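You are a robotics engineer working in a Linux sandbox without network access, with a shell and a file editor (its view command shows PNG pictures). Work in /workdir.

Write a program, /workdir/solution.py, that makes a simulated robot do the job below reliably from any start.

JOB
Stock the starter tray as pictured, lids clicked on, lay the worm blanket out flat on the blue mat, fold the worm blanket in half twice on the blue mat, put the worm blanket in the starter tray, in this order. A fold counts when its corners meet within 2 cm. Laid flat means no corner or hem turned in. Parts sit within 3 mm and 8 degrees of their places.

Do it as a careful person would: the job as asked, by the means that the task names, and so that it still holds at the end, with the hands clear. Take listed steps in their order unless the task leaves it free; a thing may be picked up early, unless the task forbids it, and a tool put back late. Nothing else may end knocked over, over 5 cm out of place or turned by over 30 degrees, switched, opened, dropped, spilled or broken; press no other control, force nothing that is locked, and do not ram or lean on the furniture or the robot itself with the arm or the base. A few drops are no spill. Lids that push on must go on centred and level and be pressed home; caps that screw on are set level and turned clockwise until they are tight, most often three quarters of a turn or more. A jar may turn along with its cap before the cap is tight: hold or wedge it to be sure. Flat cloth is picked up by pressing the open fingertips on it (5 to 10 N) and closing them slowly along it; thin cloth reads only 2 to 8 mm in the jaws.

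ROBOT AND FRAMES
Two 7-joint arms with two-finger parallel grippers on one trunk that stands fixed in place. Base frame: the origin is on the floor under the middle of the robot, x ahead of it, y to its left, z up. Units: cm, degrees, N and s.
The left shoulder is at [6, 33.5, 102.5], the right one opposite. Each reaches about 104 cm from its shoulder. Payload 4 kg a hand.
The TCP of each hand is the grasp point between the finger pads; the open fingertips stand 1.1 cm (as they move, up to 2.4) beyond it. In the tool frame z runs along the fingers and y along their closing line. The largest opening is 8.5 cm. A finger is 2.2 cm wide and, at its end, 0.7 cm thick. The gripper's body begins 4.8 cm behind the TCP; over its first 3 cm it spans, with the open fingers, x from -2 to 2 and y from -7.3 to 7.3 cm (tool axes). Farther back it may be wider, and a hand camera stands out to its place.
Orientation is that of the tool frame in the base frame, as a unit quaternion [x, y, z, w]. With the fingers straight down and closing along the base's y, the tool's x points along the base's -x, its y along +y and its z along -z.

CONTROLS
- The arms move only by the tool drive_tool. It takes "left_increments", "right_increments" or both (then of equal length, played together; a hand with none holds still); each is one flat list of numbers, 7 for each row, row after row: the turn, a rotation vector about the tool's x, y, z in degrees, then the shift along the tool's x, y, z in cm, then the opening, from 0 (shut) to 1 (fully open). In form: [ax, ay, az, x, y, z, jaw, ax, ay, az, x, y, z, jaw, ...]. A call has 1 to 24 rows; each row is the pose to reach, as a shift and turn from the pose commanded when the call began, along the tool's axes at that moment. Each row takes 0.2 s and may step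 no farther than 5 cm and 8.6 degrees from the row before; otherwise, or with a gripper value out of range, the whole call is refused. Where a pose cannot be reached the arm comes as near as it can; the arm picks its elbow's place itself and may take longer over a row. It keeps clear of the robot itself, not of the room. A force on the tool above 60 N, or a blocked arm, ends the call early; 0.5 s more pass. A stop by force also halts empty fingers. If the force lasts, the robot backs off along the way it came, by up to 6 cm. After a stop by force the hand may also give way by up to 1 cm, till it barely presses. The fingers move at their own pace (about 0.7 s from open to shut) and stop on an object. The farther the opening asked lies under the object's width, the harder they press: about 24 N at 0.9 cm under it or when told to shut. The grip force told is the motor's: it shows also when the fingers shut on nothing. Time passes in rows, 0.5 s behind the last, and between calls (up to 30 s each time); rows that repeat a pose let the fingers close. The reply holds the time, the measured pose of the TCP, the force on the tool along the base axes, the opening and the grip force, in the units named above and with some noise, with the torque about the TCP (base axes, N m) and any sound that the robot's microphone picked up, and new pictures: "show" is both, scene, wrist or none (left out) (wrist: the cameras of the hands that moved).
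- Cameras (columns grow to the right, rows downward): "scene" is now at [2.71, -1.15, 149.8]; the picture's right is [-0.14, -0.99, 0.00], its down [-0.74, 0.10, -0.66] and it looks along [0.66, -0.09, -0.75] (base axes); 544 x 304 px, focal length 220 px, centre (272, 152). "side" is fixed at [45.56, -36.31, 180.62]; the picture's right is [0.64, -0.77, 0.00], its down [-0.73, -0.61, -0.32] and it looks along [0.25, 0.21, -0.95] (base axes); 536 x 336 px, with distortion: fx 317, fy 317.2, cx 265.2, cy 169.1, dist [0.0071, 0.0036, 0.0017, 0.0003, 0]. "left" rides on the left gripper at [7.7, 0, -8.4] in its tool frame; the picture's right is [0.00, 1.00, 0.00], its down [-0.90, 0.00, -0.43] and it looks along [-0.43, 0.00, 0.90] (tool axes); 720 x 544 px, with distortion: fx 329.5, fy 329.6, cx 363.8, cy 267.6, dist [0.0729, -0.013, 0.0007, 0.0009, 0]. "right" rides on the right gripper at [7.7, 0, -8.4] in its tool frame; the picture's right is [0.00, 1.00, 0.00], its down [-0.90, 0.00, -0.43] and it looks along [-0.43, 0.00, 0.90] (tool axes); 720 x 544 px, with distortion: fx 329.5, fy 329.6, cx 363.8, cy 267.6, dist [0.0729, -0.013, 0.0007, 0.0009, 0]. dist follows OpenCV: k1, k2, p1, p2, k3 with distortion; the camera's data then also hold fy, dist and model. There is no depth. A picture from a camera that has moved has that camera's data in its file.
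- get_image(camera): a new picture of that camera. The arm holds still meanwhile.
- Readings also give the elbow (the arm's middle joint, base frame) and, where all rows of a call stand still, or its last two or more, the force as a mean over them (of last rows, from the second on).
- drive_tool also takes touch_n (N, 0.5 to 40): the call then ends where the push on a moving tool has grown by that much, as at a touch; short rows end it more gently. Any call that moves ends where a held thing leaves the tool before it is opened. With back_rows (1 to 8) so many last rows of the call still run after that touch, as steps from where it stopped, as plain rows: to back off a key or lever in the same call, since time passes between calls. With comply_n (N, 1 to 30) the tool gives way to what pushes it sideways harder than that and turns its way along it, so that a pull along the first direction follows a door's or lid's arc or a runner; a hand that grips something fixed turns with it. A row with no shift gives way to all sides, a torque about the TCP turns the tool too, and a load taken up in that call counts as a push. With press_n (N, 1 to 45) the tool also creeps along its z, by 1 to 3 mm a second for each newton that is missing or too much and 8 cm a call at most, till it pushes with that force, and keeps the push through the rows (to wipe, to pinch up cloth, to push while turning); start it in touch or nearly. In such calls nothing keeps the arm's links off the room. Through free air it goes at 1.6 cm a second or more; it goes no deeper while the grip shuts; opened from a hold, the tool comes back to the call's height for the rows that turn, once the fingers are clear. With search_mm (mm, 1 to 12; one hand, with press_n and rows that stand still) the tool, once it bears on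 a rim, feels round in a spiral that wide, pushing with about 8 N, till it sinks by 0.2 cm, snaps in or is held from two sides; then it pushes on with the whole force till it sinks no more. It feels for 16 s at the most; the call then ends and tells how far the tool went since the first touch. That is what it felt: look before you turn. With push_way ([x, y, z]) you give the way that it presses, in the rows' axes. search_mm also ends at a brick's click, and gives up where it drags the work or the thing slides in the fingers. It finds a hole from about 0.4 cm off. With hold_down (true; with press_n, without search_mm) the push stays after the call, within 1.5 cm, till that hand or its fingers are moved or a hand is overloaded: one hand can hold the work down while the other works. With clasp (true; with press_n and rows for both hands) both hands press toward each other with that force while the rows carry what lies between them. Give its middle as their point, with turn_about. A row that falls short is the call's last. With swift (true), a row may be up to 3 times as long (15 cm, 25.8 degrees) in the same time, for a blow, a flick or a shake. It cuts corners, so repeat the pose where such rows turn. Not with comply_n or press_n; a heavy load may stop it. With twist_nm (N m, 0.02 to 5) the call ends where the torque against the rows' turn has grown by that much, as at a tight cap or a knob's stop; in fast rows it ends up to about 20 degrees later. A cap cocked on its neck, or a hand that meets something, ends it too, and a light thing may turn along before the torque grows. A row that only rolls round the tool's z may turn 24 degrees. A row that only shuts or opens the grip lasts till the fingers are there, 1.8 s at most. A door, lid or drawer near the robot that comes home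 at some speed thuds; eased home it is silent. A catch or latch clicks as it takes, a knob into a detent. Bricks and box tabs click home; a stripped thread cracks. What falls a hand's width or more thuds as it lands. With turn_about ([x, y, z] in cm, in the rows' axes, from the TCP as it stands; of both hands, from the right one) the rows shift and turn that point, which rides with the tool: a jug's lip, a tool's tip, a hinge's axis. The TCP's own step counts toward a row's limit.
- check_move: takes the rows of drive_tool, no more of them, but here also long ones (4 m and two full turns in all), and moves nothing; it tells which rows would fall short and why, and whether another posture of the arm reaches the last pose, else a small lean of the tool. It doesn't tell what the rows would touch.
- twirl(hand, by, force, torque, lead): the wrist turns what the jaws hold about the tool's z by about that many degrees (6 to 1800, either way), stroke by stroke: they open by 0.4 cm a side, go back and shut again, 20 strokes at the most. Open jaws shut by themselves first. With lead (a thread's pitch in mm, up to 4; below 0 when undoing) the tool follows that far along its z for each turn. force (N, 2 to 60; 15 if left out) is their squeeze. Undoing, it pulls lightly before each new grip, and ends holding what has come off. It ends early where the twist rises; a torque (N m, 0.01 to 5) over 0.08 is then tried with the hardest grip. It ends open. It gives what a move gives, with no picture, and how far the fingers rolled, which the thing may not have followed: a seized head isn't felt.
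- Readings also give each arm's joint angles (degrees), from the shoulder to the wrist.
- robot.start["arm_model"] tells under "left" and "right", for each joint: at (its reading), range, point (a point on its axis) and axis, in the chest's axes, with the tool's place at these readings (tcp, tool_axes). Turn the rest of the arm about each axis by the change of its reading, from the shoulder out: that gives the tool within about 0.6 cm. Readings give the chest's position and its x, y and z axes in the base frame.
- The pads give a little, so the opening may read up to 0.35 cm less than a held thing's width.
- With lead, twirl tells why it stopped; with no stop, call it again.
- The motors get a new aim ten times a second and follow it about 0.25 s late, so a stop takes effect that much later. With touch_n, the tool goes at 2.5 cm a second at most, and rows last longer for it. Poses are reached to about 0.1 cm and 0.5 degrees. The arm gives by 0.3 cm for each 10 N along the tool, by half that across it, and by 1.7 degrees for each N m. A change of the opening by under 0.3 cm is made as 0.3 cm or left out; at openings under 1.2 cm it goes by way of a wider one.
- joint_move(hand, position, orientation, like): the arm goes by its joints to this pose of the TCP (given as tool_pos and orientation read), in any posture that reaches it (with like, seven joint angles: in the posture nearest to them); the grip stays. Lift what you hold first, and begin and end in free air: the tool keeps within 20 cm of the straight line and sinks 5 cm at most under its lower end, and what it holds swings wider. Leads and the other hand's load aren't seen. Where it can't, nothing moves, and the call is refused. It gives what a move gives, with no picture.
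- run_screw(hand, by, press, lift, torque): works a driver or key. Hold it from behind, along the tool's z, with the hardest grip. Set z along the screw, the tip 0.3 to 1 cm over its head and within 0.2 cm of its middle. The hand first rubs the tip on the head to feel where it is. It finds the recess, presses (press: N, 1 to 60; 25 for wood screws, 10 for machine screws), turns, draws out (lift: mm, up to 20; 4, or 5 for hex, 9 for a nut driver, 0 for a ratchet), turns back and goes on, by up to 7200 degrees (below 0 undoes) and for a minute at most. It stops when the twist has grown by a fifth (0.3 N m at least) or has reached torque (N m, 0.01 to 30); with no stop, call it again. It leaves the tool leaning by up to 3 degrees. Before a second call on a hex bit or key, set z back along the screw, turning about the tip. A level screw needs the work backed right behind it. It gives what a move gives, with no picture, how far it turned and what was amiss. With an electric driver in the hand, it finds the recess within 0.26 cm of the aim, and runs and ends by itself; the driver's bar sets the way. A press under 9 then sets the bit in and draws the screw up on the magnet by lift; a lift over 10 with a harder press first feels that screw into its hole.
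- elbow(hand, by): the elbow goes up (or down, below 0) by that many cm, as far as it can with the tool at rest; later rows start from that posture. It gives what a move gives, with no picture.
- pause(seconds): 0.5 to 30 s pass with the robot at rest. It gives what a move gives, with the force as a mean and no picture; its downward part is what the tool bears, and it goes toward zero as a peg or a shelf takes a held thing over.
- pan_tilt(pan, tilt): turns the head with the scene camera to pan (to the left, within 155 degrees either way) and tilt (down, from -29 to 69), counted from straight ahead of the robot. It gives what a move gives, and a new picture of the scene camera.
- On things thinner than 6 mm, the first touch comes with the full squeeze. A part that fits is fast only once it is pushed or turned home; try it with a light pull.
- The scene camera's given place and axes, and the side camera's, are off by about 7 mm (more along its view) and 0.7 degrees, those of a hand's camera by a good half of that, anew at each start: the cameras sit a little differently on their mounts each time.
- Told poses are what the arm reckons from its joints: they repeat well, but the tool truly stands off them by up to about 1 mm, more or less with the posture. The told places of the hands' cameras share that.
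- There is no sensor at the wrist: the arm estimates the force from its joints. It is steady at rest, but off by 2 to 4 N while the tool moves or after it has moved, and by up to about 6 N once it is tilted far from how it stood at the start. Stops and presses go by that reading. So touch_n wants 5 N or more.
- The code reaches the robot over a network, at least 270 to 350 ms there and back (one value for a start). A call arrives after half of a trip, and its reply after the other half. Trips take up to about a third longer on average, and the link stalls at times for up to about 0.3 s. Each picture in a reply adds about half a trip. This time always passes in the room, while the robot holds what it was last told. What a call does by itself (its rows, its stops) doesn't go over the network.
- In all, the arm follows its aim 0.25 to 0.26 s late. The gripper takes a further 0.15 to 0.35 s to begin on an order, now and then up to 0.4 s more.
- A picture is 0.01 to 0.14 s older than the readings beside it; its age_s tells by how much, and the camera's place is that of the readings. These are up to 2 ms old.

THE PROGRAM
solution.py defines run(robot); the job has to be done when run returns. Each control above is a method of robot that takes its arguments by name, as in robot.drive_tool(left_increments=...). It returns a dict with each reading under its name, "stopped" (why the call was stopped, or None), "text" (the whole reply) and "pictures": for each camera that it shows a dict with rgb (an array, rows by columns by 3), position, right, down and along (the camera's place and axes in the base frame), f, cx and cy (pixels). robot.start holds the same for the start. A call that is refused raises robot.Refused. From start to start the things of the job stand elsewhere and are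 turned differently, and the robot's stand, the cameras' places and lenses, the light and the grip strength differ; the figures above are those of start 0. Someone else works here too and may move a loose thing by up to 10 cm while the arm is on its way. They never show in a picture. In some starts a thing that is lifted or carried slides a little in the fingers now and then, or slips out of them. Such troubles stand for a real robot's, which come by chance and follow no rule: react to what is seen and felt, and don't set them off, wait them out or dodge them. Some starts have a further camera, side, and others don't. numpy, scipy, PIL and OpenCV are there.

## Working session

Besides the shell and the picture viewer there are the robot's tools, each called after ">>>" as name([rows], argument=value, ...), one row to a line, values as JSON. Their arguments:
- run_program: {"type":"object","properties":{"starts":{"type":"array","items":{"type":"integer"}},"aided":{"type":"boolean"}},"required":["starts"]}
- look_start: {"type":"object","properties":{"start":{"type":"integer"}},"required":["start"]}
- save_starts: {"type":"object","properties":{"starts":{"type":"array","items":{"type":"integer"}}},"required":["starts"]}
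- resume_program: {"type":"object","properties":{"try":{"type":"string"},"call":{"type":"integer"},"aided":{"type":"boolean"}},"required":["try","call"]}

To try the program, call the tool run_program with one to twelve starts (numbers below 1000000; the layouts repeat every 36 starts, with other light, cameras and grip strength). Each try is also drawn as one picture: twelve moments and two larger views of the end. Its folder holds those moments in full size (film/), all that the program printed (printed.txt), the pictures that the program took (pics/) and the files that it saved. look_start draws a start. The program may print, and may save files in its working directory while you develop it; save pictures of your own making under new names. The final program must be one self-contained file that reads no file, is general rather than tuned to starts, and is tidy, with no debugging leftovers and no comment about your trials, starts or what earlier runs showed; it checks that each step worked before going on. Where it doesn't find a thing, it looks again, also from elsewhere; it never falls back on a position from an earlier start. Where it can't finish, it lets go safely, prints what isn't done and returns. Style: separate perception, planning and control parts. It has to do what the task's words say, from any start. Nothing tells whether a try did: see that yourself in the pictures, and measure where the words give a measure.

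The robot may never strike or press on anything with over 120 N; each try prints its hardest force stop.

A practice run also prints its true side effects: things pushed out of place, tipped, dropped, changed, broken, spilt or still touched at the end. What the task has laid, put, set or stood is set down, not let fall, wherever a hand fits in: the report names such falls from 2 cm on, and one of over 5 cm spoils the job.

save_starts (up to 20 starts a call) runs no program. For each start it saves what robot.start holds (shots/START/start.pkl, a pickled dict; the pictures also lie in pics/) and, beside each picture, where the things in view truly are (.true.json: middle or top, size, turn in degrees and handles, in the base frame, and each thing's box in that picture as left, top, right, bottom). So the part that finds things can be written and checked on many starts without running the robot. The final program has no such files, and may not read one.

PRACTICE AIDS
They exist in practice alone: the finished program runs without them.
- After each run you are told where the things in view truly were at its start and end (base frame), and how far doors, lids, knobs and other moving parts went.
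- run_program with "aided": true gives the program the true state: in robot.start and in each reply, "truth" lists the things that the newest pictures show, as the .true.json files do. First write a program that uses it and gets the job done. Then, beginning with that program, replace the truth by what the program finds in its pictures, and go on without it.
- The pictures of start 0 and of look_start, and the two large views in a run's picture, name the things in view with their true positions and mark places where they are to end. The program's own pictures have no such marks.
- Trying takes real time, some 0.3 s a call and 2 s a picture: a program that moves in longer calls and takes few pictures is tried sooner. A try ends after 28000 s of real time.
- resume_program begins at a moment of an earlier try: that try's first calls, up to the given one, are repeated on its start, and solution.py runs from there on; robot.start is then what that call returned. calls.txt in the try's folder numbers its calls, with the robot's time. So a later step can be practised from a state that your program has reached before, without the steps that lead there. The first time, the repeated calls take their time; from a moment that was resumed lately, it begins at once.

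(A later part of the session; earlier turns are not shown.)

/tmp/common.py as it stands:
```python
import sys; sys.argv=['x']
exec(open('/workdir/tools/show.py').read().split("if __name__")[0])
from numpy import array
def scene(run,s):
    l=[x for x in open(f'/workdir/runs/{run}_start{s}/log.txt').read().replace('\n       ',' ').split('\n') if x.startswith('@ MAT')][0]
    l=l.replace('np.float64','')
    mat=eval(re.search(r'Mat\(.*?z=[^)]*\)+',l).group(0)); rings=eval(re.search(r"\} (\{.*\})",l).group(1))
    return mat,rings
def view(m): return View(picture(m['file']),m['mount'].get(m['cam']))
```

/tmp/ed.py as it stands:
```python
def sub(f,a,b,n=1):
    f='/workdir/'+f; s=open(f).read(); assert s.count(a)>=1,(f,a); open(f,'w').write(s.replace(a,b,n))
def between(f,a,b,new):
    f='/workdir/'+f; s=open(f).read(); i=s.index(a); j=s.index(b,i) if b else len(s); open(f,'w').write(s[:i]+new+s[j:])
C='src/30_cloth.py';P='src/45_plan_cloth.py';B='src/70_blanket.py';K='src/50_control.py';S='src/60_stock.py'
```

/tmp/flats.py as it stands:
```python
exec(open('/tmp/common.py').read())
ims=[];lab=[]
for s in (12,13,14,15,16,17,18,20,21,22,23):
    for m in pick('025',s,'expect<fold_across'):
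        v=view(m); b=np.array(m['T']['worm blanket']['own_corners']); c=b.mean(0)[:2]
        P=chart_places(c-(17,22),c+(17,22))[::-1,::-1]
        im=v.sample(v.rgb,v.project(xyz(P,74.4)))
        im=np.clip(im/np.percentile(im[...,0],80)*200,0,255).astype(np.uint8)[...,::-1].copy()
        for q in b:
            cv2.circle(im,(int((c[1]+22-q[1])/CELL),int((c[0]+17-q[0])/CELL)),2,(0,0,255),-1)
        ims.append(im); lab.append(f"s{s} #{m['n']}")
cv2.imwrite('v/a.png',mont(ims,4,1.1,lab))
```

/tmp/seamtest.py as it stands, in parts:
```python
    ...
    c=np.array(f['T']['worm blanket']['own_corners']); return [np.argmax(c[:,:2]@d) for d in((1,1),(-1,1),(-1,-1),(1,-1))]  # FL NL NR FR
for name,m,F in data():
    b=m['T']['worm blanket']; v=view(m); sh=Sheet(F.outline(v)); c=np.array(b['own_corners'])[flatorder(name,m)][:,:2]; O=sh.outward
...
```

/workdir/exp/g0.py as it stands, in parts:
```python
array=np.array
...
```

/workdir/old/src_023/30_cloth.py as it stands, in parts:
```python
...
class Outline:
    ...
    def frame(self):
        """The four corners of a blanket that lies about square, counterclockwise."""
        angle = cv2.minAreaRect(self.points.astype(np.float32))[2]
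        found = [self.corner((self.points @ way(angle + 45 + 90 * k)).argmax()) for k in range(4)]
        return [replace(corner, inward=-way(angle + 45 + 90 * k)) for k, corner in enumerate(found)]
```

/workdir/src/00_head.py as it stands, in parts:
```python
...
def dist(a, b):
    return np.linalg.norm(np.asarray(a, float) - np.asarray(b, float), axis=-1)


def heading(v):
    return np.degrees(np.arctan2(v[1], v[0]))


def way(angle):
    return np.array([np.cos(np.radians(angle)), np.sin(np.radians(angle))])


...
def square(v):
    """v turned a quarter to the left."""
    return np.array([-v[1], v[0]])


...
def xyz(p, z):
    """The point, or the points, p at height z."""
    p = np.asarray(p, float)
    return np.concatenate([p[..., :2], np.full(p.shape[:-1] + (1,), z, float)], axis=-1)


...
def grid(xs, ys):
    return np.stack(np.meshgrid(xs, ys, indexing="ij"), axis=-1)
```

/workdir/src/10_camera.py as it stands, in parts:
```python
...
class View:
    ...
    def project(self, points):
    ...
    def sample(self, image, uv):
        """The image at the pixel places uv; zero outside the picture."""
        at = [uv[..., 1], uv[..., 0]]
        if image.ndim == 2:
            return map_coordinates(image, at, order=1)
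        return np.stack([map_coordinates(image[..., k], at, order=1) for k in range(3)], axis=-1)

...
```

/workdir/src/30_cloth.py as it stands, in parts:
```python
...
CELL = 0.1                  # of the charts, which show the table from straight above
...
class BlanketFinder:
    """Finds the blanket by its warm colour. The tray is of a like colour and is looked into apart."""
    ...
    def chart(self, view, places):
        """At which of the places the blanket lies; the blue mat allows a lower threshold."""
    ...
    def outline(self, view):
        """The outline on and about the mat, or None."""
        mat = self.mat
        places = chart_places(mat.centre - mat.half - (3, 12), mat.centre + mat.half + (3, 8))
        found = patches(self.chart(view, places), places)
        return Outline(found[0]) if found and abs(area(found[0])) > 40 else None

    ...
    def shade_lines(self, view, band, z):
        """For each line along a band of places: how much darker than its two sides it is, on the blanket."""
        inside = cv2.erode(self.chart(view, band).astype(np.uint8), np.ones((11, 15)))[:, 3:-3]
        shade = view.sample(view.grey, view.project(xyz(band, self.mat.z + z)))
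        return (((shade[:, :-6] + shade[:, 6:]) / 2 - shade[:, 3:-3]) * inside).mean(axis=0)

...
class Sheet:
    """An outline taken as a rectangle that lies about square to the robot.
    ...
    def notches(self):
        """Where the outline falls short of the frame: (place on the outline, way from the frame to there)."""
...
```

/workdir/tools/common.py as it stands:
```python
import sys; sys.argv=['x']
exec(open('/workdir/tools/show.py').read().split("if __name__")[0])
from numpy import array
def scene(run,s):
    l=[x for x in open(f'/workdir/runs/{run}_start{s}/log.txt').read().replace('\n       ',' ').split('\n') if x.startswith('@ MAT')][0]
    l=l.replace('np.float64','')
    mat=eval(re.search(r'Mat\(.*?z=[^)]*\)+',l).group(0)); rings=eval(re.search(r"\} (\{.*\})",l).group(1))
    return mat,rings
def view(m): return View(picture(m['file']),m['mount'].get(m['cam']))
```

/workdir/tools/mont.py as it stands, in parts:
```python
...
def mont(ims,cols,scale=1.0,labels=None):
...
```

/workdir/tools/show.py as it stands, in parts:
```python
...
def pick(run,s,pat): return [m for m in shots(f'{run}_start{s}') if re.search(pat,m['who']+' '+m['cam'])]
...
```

View /workdir/v/a.png

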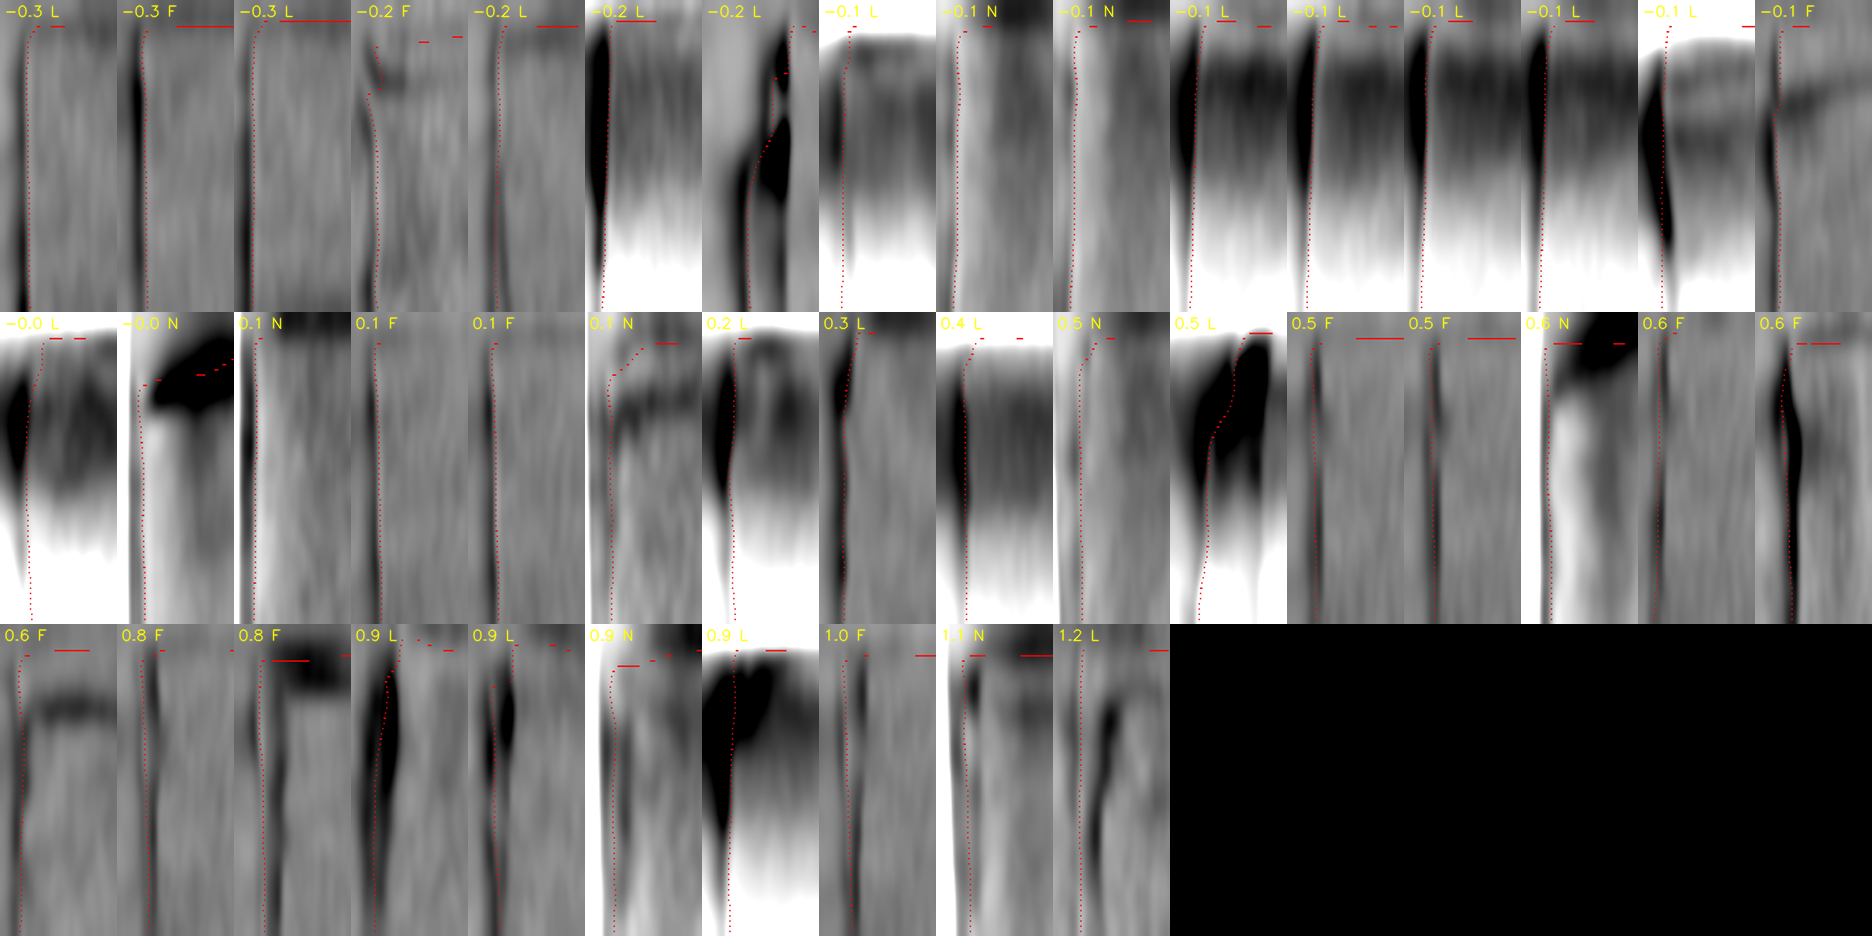

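```bash
cd /workdir; cat > /tmp/e3.py <<'E'
exec(open('/tmp/ed.py').read())
between(C,'    def shade_lines(self','    def upper_hems','''    def shade_lines(self, view, band, border):
        """For each line along a band of places: how much darker it is than either neighbour, on the blanket."""
        inside = cv2.erode(self.chart(view, band).astype(np.uint8), np.ones((11, 2 * border + 1)))[:, 3:-3]
        shade = view.sample(view.grey, view.project(xyz(band, self.mat.z + 0.3)))
        return np.array([((beside - shade[:, 3:-3]) * inside).mean(axis=0) for beside in (shade[:, :-6], shade[:, 6:])])

    def seam(self, view, peak, toward):
        """How sharp a line runs over the blanket, some way from a corner and about toward another."""
        band = grid(np.arange(9, 18, CELL), np.arange(-2.2, 2.2, 0.08))
        return max(np.abs(self.shade_lines(view, peak + band @ [along, square(along)], 8).mean(axis=0)).max()
                   for along in way(heading(toward - peak) + np.arange(-20, 20.1, 1.0)).T)

    def setback(self, view, corner, along, inward):
        """How far inside a corner the upper layer's hem passes, by the shadow that it casts along a side."""
        depths = np.arange(-1, 4.5, 0.08)
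        band = grid(np.arange(1, 9, CELL), depths)
        darkness = np.array([self.shade_lines(view, corner + band @ [along + slope * inward, inward], BORDER).min(axis=0)
                             for slope in np.arange(-0.16, 0.17, 0.02)])
        noise = np.median(np.abs(darkness[:, len(depths) // 2:]))
        self.dbg=(darkness.max(),noise)
        return max(depths[3 + darkness.max(axis=0).argmax()] + 0.25, 0) if darkness.max() > 0.006 + 2 * noise else 0.0

''')
E
python /tmp/e3.py; for b in 2 3; do sed "s/^for name,m,F in data/BORDER=$b\nfor name,m,F in data/" /tmp/seamtest.py > /tmp/st2.py; python /tmp/st2.py | grep -v '^2[789]#4 '| cut -c1-11,38-; done
```

```text
25/12#254  FAR true [-0.8  0.6] 0.0(6/1.8) 0.4(71/5.3) NEAR true [-0.2  0.1] 0.0(6/2.6) 0.0(5/3.0)
25/12#283  setback far [1.5 0.  0.1 0.9] left [-0.4 -0.   0.3  0.2] FL 0.5(32/5.8) 0.1(29/2.4) FR 0.0(8/2.7) 0.0(6/2.4)
25/12#487  FAR true [ 2.2 -2.4] 2.8(34/9.3) 0.0(11/5.0) NEAR true [-0.4  1.4] 0.4(25/3.7) 0.0(19/7.7)
25/13#309  FAR true [ 1.5 -0.4] 2.2(28/1.7) 0.0(5/2.9) NEAR true [-0.1  1.5] 0.0(11/4.3) 1.3(20/3.2)
25/14#557  FAR true [ 0.9 -1.7] 0.8(38/2.9) 0.0(6/2.2) NEAR true [-0.   0.9] 0.0(5/2.6) 1.0(24/3.8)
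25/15#302  FAR true [ 0.9 -1.6] 0.8(22/2.1) 0.0(6/1.8) NEAR true [-0.8  1.6] 0.0(7/3.5) 1.5(23/3.2)
25/15#531  FAR true [ 2.1 -1.7] 1.6(24/1.9) 0.0(5/2.9) NEAR true [-0.9  1.8] 0.0(6/2.6) 0.0(15/4.8)
25/16#359  FAR true [-0.4 -0.3] 0.0(5/1.8) 0.0(5/1.3) NEAR true [0.9 0.6] 0.0(5/2.7) 0.0(5/7.9)
25/16#505  FAR true [2.5 0.6] 2.5(31/11.0) 0.0(3/1.6) NEAR true [ 2.4 -0.4] 0.0(15/7.3) 0.0(3/3.6)
25/17#585  FAR true [1.2 3.3] 1.5(34/4.1) 2.0(28/4.2) NEAR true [ 2.1 -1.7] 0.0(14/6.8) 0.0(4/4.1)
25/18#361  FAR true [ 0.3 -0.9] 0.0(4/1.4) 0.0(5/2.1) NEAR true [0.2 1.1] 0.0(6/3.6) 0.7(25/2.9)
25/18#488  FAR true [-0.2 -2.9] 2.4(42/2.4) 0.0(7/2.4) NEAR true [-0.1  2.6] 0.0(18/1.5) 2.4(17/5.1)
25/20#327  FAR true [-0.7  2.4] 0.0(4/1.7) 2.1(38/3.1) NEAR true [ 3.  -1.8] 2.7(26/4.7) 0.0(3/3.8)
25/21#288  FAR true [1.4 0.8] 1.6(44/2.4) 0.9(25/1.7) NEAR true [ 2.5 -0.9] 2.4(38/5.7) 0.0(6/3.7)
25/22#418  FAR true [ 1.8 -0.2] 2.4(27/3.6) 0.0(8/2.5) NEAR true [1.4 0.1] 2.8(23/7.5) 0.0(10/2.7)
25/22#446  setback far [0.8 0.5 0.4 2.7] left [ 3.   0.7 -0.2  1.4] FL 2.7(23/7.2) 0.8(21/2.4) FR 0.6(17/4.0) 1.1(31/6.0)
25/23#272  FAR true [-0.4  0.1] 0.0(6/1.8) 0.0(5/1.8) NEAR true [-0.1 -0.3] 0.0(6/1.5) 0.0(5/2.7)
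25/23#300  setback far [ 2.1  2.  -0.2  1. ] left [ 0.8 -0.1  1.6  1.1] FL 1.2(30/1.8) 1.1(24/3.0) FR 1.4(47/2.4) 0.0(6/2.5)
25/23#443  FAR true [ 3.3 -0.1] 2.8(27/4.7) 0.0(5/2.0) NEAR true [ 0.5 -0. ] 2.1(37/7.5) 0.0(6/7.4)
26#4       FAR true [-0.4  0.1] 0.0(6/1.9) 0.0(6/1.7) NEAR true [-0.1 -0.3] 0.0(5/2.0) 0.0(3/2.8)
26#12      FAR true [-0.2  1. ] 0.0(8/1.8) 0.8(31/1.5) NEAR true [ 1.9 -1.2] 1.7(25/2.0) 0.0(4/3.8)
26#22      FAR true [-0.4  0.8] 0.0(6/1.9) 0.6(37/1.7) NEAR true [ 0.4 -0.9] 0.0(5/1.9) 0.0(5/2.9)
26#32      FAR true [-0.3  0.6] 0.0(7/1.8) 0.3(19/1.7) NEAR true [-0.7  0.5] 0.0(5/1.6) 0.0(6/2.2)
26#42      FAR true [-0.3  0.5] 0.0(5/1.7) 0.5(17/1.3) NEAR true [-0.1 -0.1] 0.0(4/1.1) 0.0(3/2.9)
26#44      FAR true [-0.3  0.5] 0.0(6/1.7) 0.4(16/1.5) NEAR true [-0.1 -0.1] 0.0(4/1.6) 0.0(3/2.3)
27#29      setback far [0.9 0.3 0.1 0.3] left [ 0.2  0.1 -0.1 -0.1] FL 0.0(5/2.4) 0.0(6/1.9) FR 0.0(5/2.0) 0.0(5/2.9)
27#31      setback far [0.9 0.3 0.1 0.3] left [ 0.2  0.2 -0.  -0. ] FL 0.0(4/2.3) 0.0(6/2.2) FR 0.0(5/2.1) 0.0(6/2.6)
27#41      setback far [0.6 0.6 0.8 1.5] left [ 0.2  0.  -0.2 -0. ] FL 0.8(44/3.0) 0.0(6/2.3) FR 1.1(35/2.2) 0.0(4/3.2)
27#51      setback far [ 0.2 -0.1 -0.2  0. ] left [ 0.2 -0.  -0.   0.1] FL 0.0(6/2.7) 0.0(5/1.7) FR 0.0(6/2.3) 0.0(6/3.3)
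27#61      setback far [ 1.1  0.  -0.3  0.3] left [-0.1 -0.1  0.1  0.4] FL 0.4(34/2.0) 0.6(14/1.8) FR 0.7(29/2.4) 0.0(5/3.1)
27#72      setback far [ 1.1  0.2 -0.2  1.4] left [ 0.1 -0.1 -0.  -0.1] FL 1.4(27/2.0) 0.0(5/1.3) FR 0.2(31/2.2) 0.0(7/3.3)
28#31      setback far [ 1.5  0.2 -0.1  0.1] left [-0.  -0.1  0.2  0.5] FL 0.0(6/2.4) 0.6(12/2.2) FR 0.0(5/2.8) 0.0(4/3.9)
29#29      setback far [ 0.8  0.2 -0.1  0.1] left [ 0.4  0.3 -0.  -0.1] FL 0.0(6/3.1) 0.0(4/1.8) FR 0.0(5/2.3) 0.0(4/2.6)
29#45      setback far [ 1.2 -0.  -0.1 -0.1] left [ 0.1  0.3 -0.   1.8] FL 0.2(12/2.4) 1.6(11/2.4) FR 0.5(41/2.2) 0.0(4/5.6)
29#61      setback far [ 1.1  0.1 -0.   0.1] left [-0.1 -0.2 -0.1  1. ] FL 0.0(9/2.2) 0.9(18/2.2) FR 0.4(32/2.1) 0.0(6/5.7)
29#77      setback far [ 0.6  0.1 -0.2 -0. ] left [ 0.1 -0.1  0.1  1.3] FL 0.0(11/2.4) 1.5(17/1.8) FR 0.4(34/1.9) 0.0(5/6.1)
25/12#254  FAR true [-0.8  0.6] 0.0(6/1.8) 0.6(42/5.3) NEAR true [-0.2  0.1] 0.0(6/2.6) 0.0(5/3.0)
25/12#283  setback far [1.5 0.  0.1 0.9] left [-0.4 -0.   0.3  0.2] FL 0.6(30/5.8) 0.0(10/2.4) FR 0.0(8/2.7) 0.0(6/2.4)
25/12#487  FAR true [ 2.2 -2.4] 2.8(32/8.1) 0.0(11/5.0) NEAR true [-0.4  1.4] 0.4(23/3.7) 0.0(19/7.7)
25/13#309  FAR true [ 1.5 -0.4] 2.2(28/1.7) 0.0(5/2.9) NEAR true [-0.1  1.5] 0.0(9/4.3) 1.3(20/3.2)
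25/14#557  FAR true [ 0.9 -1.7] 1.0(28/2.9) 0.0(6/2.2) NEAR true [-0.   0.9] 0.0(5/2.6) 1.0(24/3.8)
25/15#302  FAR true [ 0.9 -1.6] 0.8(22/2.1) 0.0(6/1.8) NEAR true [-0.8  1.6] 0.0(7/3.5) 1.5(23/3.2)
25/15#531  FAR true [ 2.1 -1.7] 1.6(24/1.9) 0.0(5/2.9) NEAR true [-0.9  1.8] 0.0(6/2.6) 0.0(15/4.8)
25/16#359  FAR true [-0.4 -0.3] 0.0(5/1.8) 0.0(5/1.3) NEAR true [0.9 0.6] 0.0(5/2.7) 0.0(5/7.9)
25/16#505  FAR true [2.5 0.6] 2.5(31/11.0) 0.0(3/1.6) NEAR true [ 2.4 -0.4] 0.0(15/7.3) 0.0(3/3.6)
25/17#585  FAR true [1.2 3.3] 1.5(34/4.1) 2.0(28/4.2) NEAR true [ 2.1 -1.7] 0.0(13/6.8) 0.0(4/4.1)
25/18#361  FAR true [ 0.3 -0.9] 0.0(4/1.4) 0.0(5/2.1) NEAR true [0.2 1.1] 0.0(6/3.6) 0.7(25/2.9)
25/18#488  FAR true [-0.2 -2.9] 2.4(42/2.4) 0.0(7/2.4) NEAR true [-0.1  2.6] 0.0(5/1.5) 2.4(17/5.1)
25/20#327  FAR true [-0.7  2.4] 0.0(4/1.7) 2.1(38/3.1) NEAR true [ 3.  -1.8] 2.7(26/4.4) 0.0(3/3.8)
25/21#288  FAR true [1.4 0.8] 1.6(44/2.4) 0.9(25/1.7) NEAR true [ 2.5 -0.9] 2.4(38/5.7) 0.0(6/3.7)
25/22#418  FAR true [ 1.8 -0.2] 2.4(27/3.6) 0.0(8/2.5) NEAR true [1.4 0.1] 2.8(23/7.5) 0.0(8/2.7)
25/22#446  setback far [0.8 0.5 0.4 2.7] left [ 3.   0.7 -0.2  1.4] FL 2.7(23/7.2) 0.8(21/2.4) FR 0.6(15/4.0) 1.0(28/6.0)
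25/23#272  FAR true [-0.4  0.1] 0.0(6/1.8) 0.0(5/1.8) NEAR true [-0.1 -0.3] 0.0(6/1.5) 0.0(5/2.7)
25/23#300  setback far [ 2.1  2.  -0.2  1. ] left [ 0.8 -0.1  1.6  1.1] FL 1.2(30/1.8) 1.1(24/3.0) FR 1.5(35/2.4) 0.0(6/2.5)
25/23#443  FAR true [ 3.3 -0.1] 2.8(27/4.7) 0.0(5/2.0) NEAR true [ 0.5 -0. ] 2.0(24/7.4) 0.0(6/7.4)
26#4       FAR true [-0.4  0.1] 0.0(6/1.9) 0.0(6/1.7) NEAR true [-0.1 -0.3] 0.0(5/2.0) 0.0(3/2.8)
26#12      FAR true [-0.2  1. ] 0.0(6/1.8) 0.8(29/1.5) NEAR true [ 1.9 -1.2] 1.7(25/2.0) 0.0(4/3.8)
26#22      FAR true [-0.4  0.8] 0.0(6/1.9) 0.5(32/1.7) NEAR true [ 0.4 -0.9] 0.0(5/1.9) 0.0(5/2.9)
26#32      FAR true [-0.3  0.6] 0.0(7/1.8) 0.0(8/1.7) NEAR true [-0.7  0.5] 0.0(5/1.6) 0.0(4/2.2)
26#42      FAR true [-0.3  0.5] 0.0(5/1.7) 0.0(7/1.3) NEAR true [-0.1 -0.1] 0.0(4/1.1) 0.0(3/2.9)
26#44      FAR true [-0.3  0.5] 0.0(6/1.7) 0.0(6/1.5) NEAR true [-0.1 -0.1] 0.0(4/1.6) 0.0(3/2.3)
27#29      setback far [0.9 0.3 0.1 0.3] left [ 0.2  0.1 -0.1 -0.1] FL 0.0(5/2.4) 0.0(6/1.9) FR 0.0(5/2.0) 0.0(5/2.9)
27#31      setback far [0.9 0.3 0.1 0.3] left [ 0.2  0.2 -0.  -0. ] FL 0.0(4/2.3) 0.0(5/2.2) FR 0.0(5/2.1) 0.0(6/2.6)
27#41      setback far [0.6 0.6 0.8 1.5] left [ 0.2  0.  -0.2 -0. ] FL 0.8(42/3.0) 0.0(6/2.3) FR 1.1(35/2.2) 0.0(4/3.2)
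27#51      setback far [ 0.2 -0.1 -0.2  0. ] left [ 0.2 -0.  -0.   0.1] FL 0.0(6/2.7) 0.0(5/1.7) FR 0.0(6/2.3) 0.0(6/3.3)
27#61      setback far [ 1.1  0.  -0.3  0.3] left [-0.1 -0.1  0.1  0.4] FL 0.4(34/2.0) 0.6(14/1.8) FR 0.7(29/2.4) 0.0(5/3.1)
27#72      setback far [ 1.1  0.2 -0.2  1.4] left [ 0.1 -0.1 -0.  -0.1] FL 1.4(27/2.0) 0.0(5/1.3) FR 0.2(28/2.2) 0.0(7/3.3)
28#31      setback far [ 1.5  0.2 -0.1  0.1] left [-0.  -0.1  0.2  0.5] FL 0.0(6/2.4) 0.6(12/2.2) FR 0.0(5/2.8) 0.0(4/3.9)
29#29      setback far [ 0.8  0.2 -0.1  0.1] left [ 0.4  0.3 -0.  -0.1] FL 0.0(6/3.1) 0.0(4/1.8) FR 0.0(5/2.3) 0.0(4/2.5)
29#45      setback far [ 1.2 -0.  -0.1 -0.1] left [ 0.1  0.3 -0.   1.8] FL 0.4(11/2.4) 1.6(11/2.4) FR 0.6(28/2.2) 0.0(4/5.6)
29#61      setback far [ 1.1  0.1 -0.   0.1] left [-0.1 -0.2 -0.1  1. ] FL 0.0(5/2.2) 0.9(18/2.2) FR 0.4(27/2.1) 0.0(6/5.7)
29#77      setback far [ 0.6  0.1 -0.2 -0. ] left [ 0.1 -0.1  0.1  1.3] FL 0.4(13/2.4) 1.5(17/1.8) FR 0.5(31/1.9) 0.0(5/6.1)
```

```bash
cd /workdir; cat > /tmp/notchpics.py <<'E'
import sys
exec(open('/workdir/tools/flats.py').read().split("if __name__")[0])
ims=[];lab=[]
for s in range(12,24):
    mat,rings=scene('025',s); F=BlanketFinder(mat,rings)
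    for m in pick('025',s,'survey.*lay_flat'):
        b=m['T'].get('worm blanket')
        if not b or b['lies_open']<0.965: continue
        v=view(m); sh=Sheet(F.outline(v)); c=np.array(b['own_corners']); c=c[dist(c[:,None,:2],sh.frame).argmin(0)]
        N=sh.notches()
        for k,(p,g) in enumerate(N):
            if (np.linalg.norm(g)>0.65 or k<4 and dist(c[k,:2],sh.frame[k])>1.2) and (k<4 or min(dist(p,sh.frame))>4):
                P=p+grid(np.arange(4,-4,-0.04),np.arange(4,-4,-0.04)); rgb=v.sample(v.rgb,v.project(xyz(P,74.5))); ins=F.chart(v,P)
                im=np.clip(rgb[...,::-1]*110/np.median(rgb[ins].mean(-1)),0,255).astype(np.uint8).copy()
                px=lambda q:(int((p[1]+4-q[1])/.04),int((p[0]+4-q[0])/.04))
                if k<4: cv2.circle(im,px(c[k]),2,(0,0,255) if c[k,2]>74.45 else (0,255,0),-1); cv2.circle(im,px(sh.frame[k]),2,(255,255,255),-1)
                ims.append(im); lab.append(f"{s}#{m['n']} {k} {np.linalg.norm(g):.1f}"+(f" z{c[k,2]-74.3:.1f}" if k<4 else ''))
cv2.imwrite('v/a.png',mont(ims,9,1.0,lab))
E
python /tmp/notchpics.py
```

```text
(no output)
```

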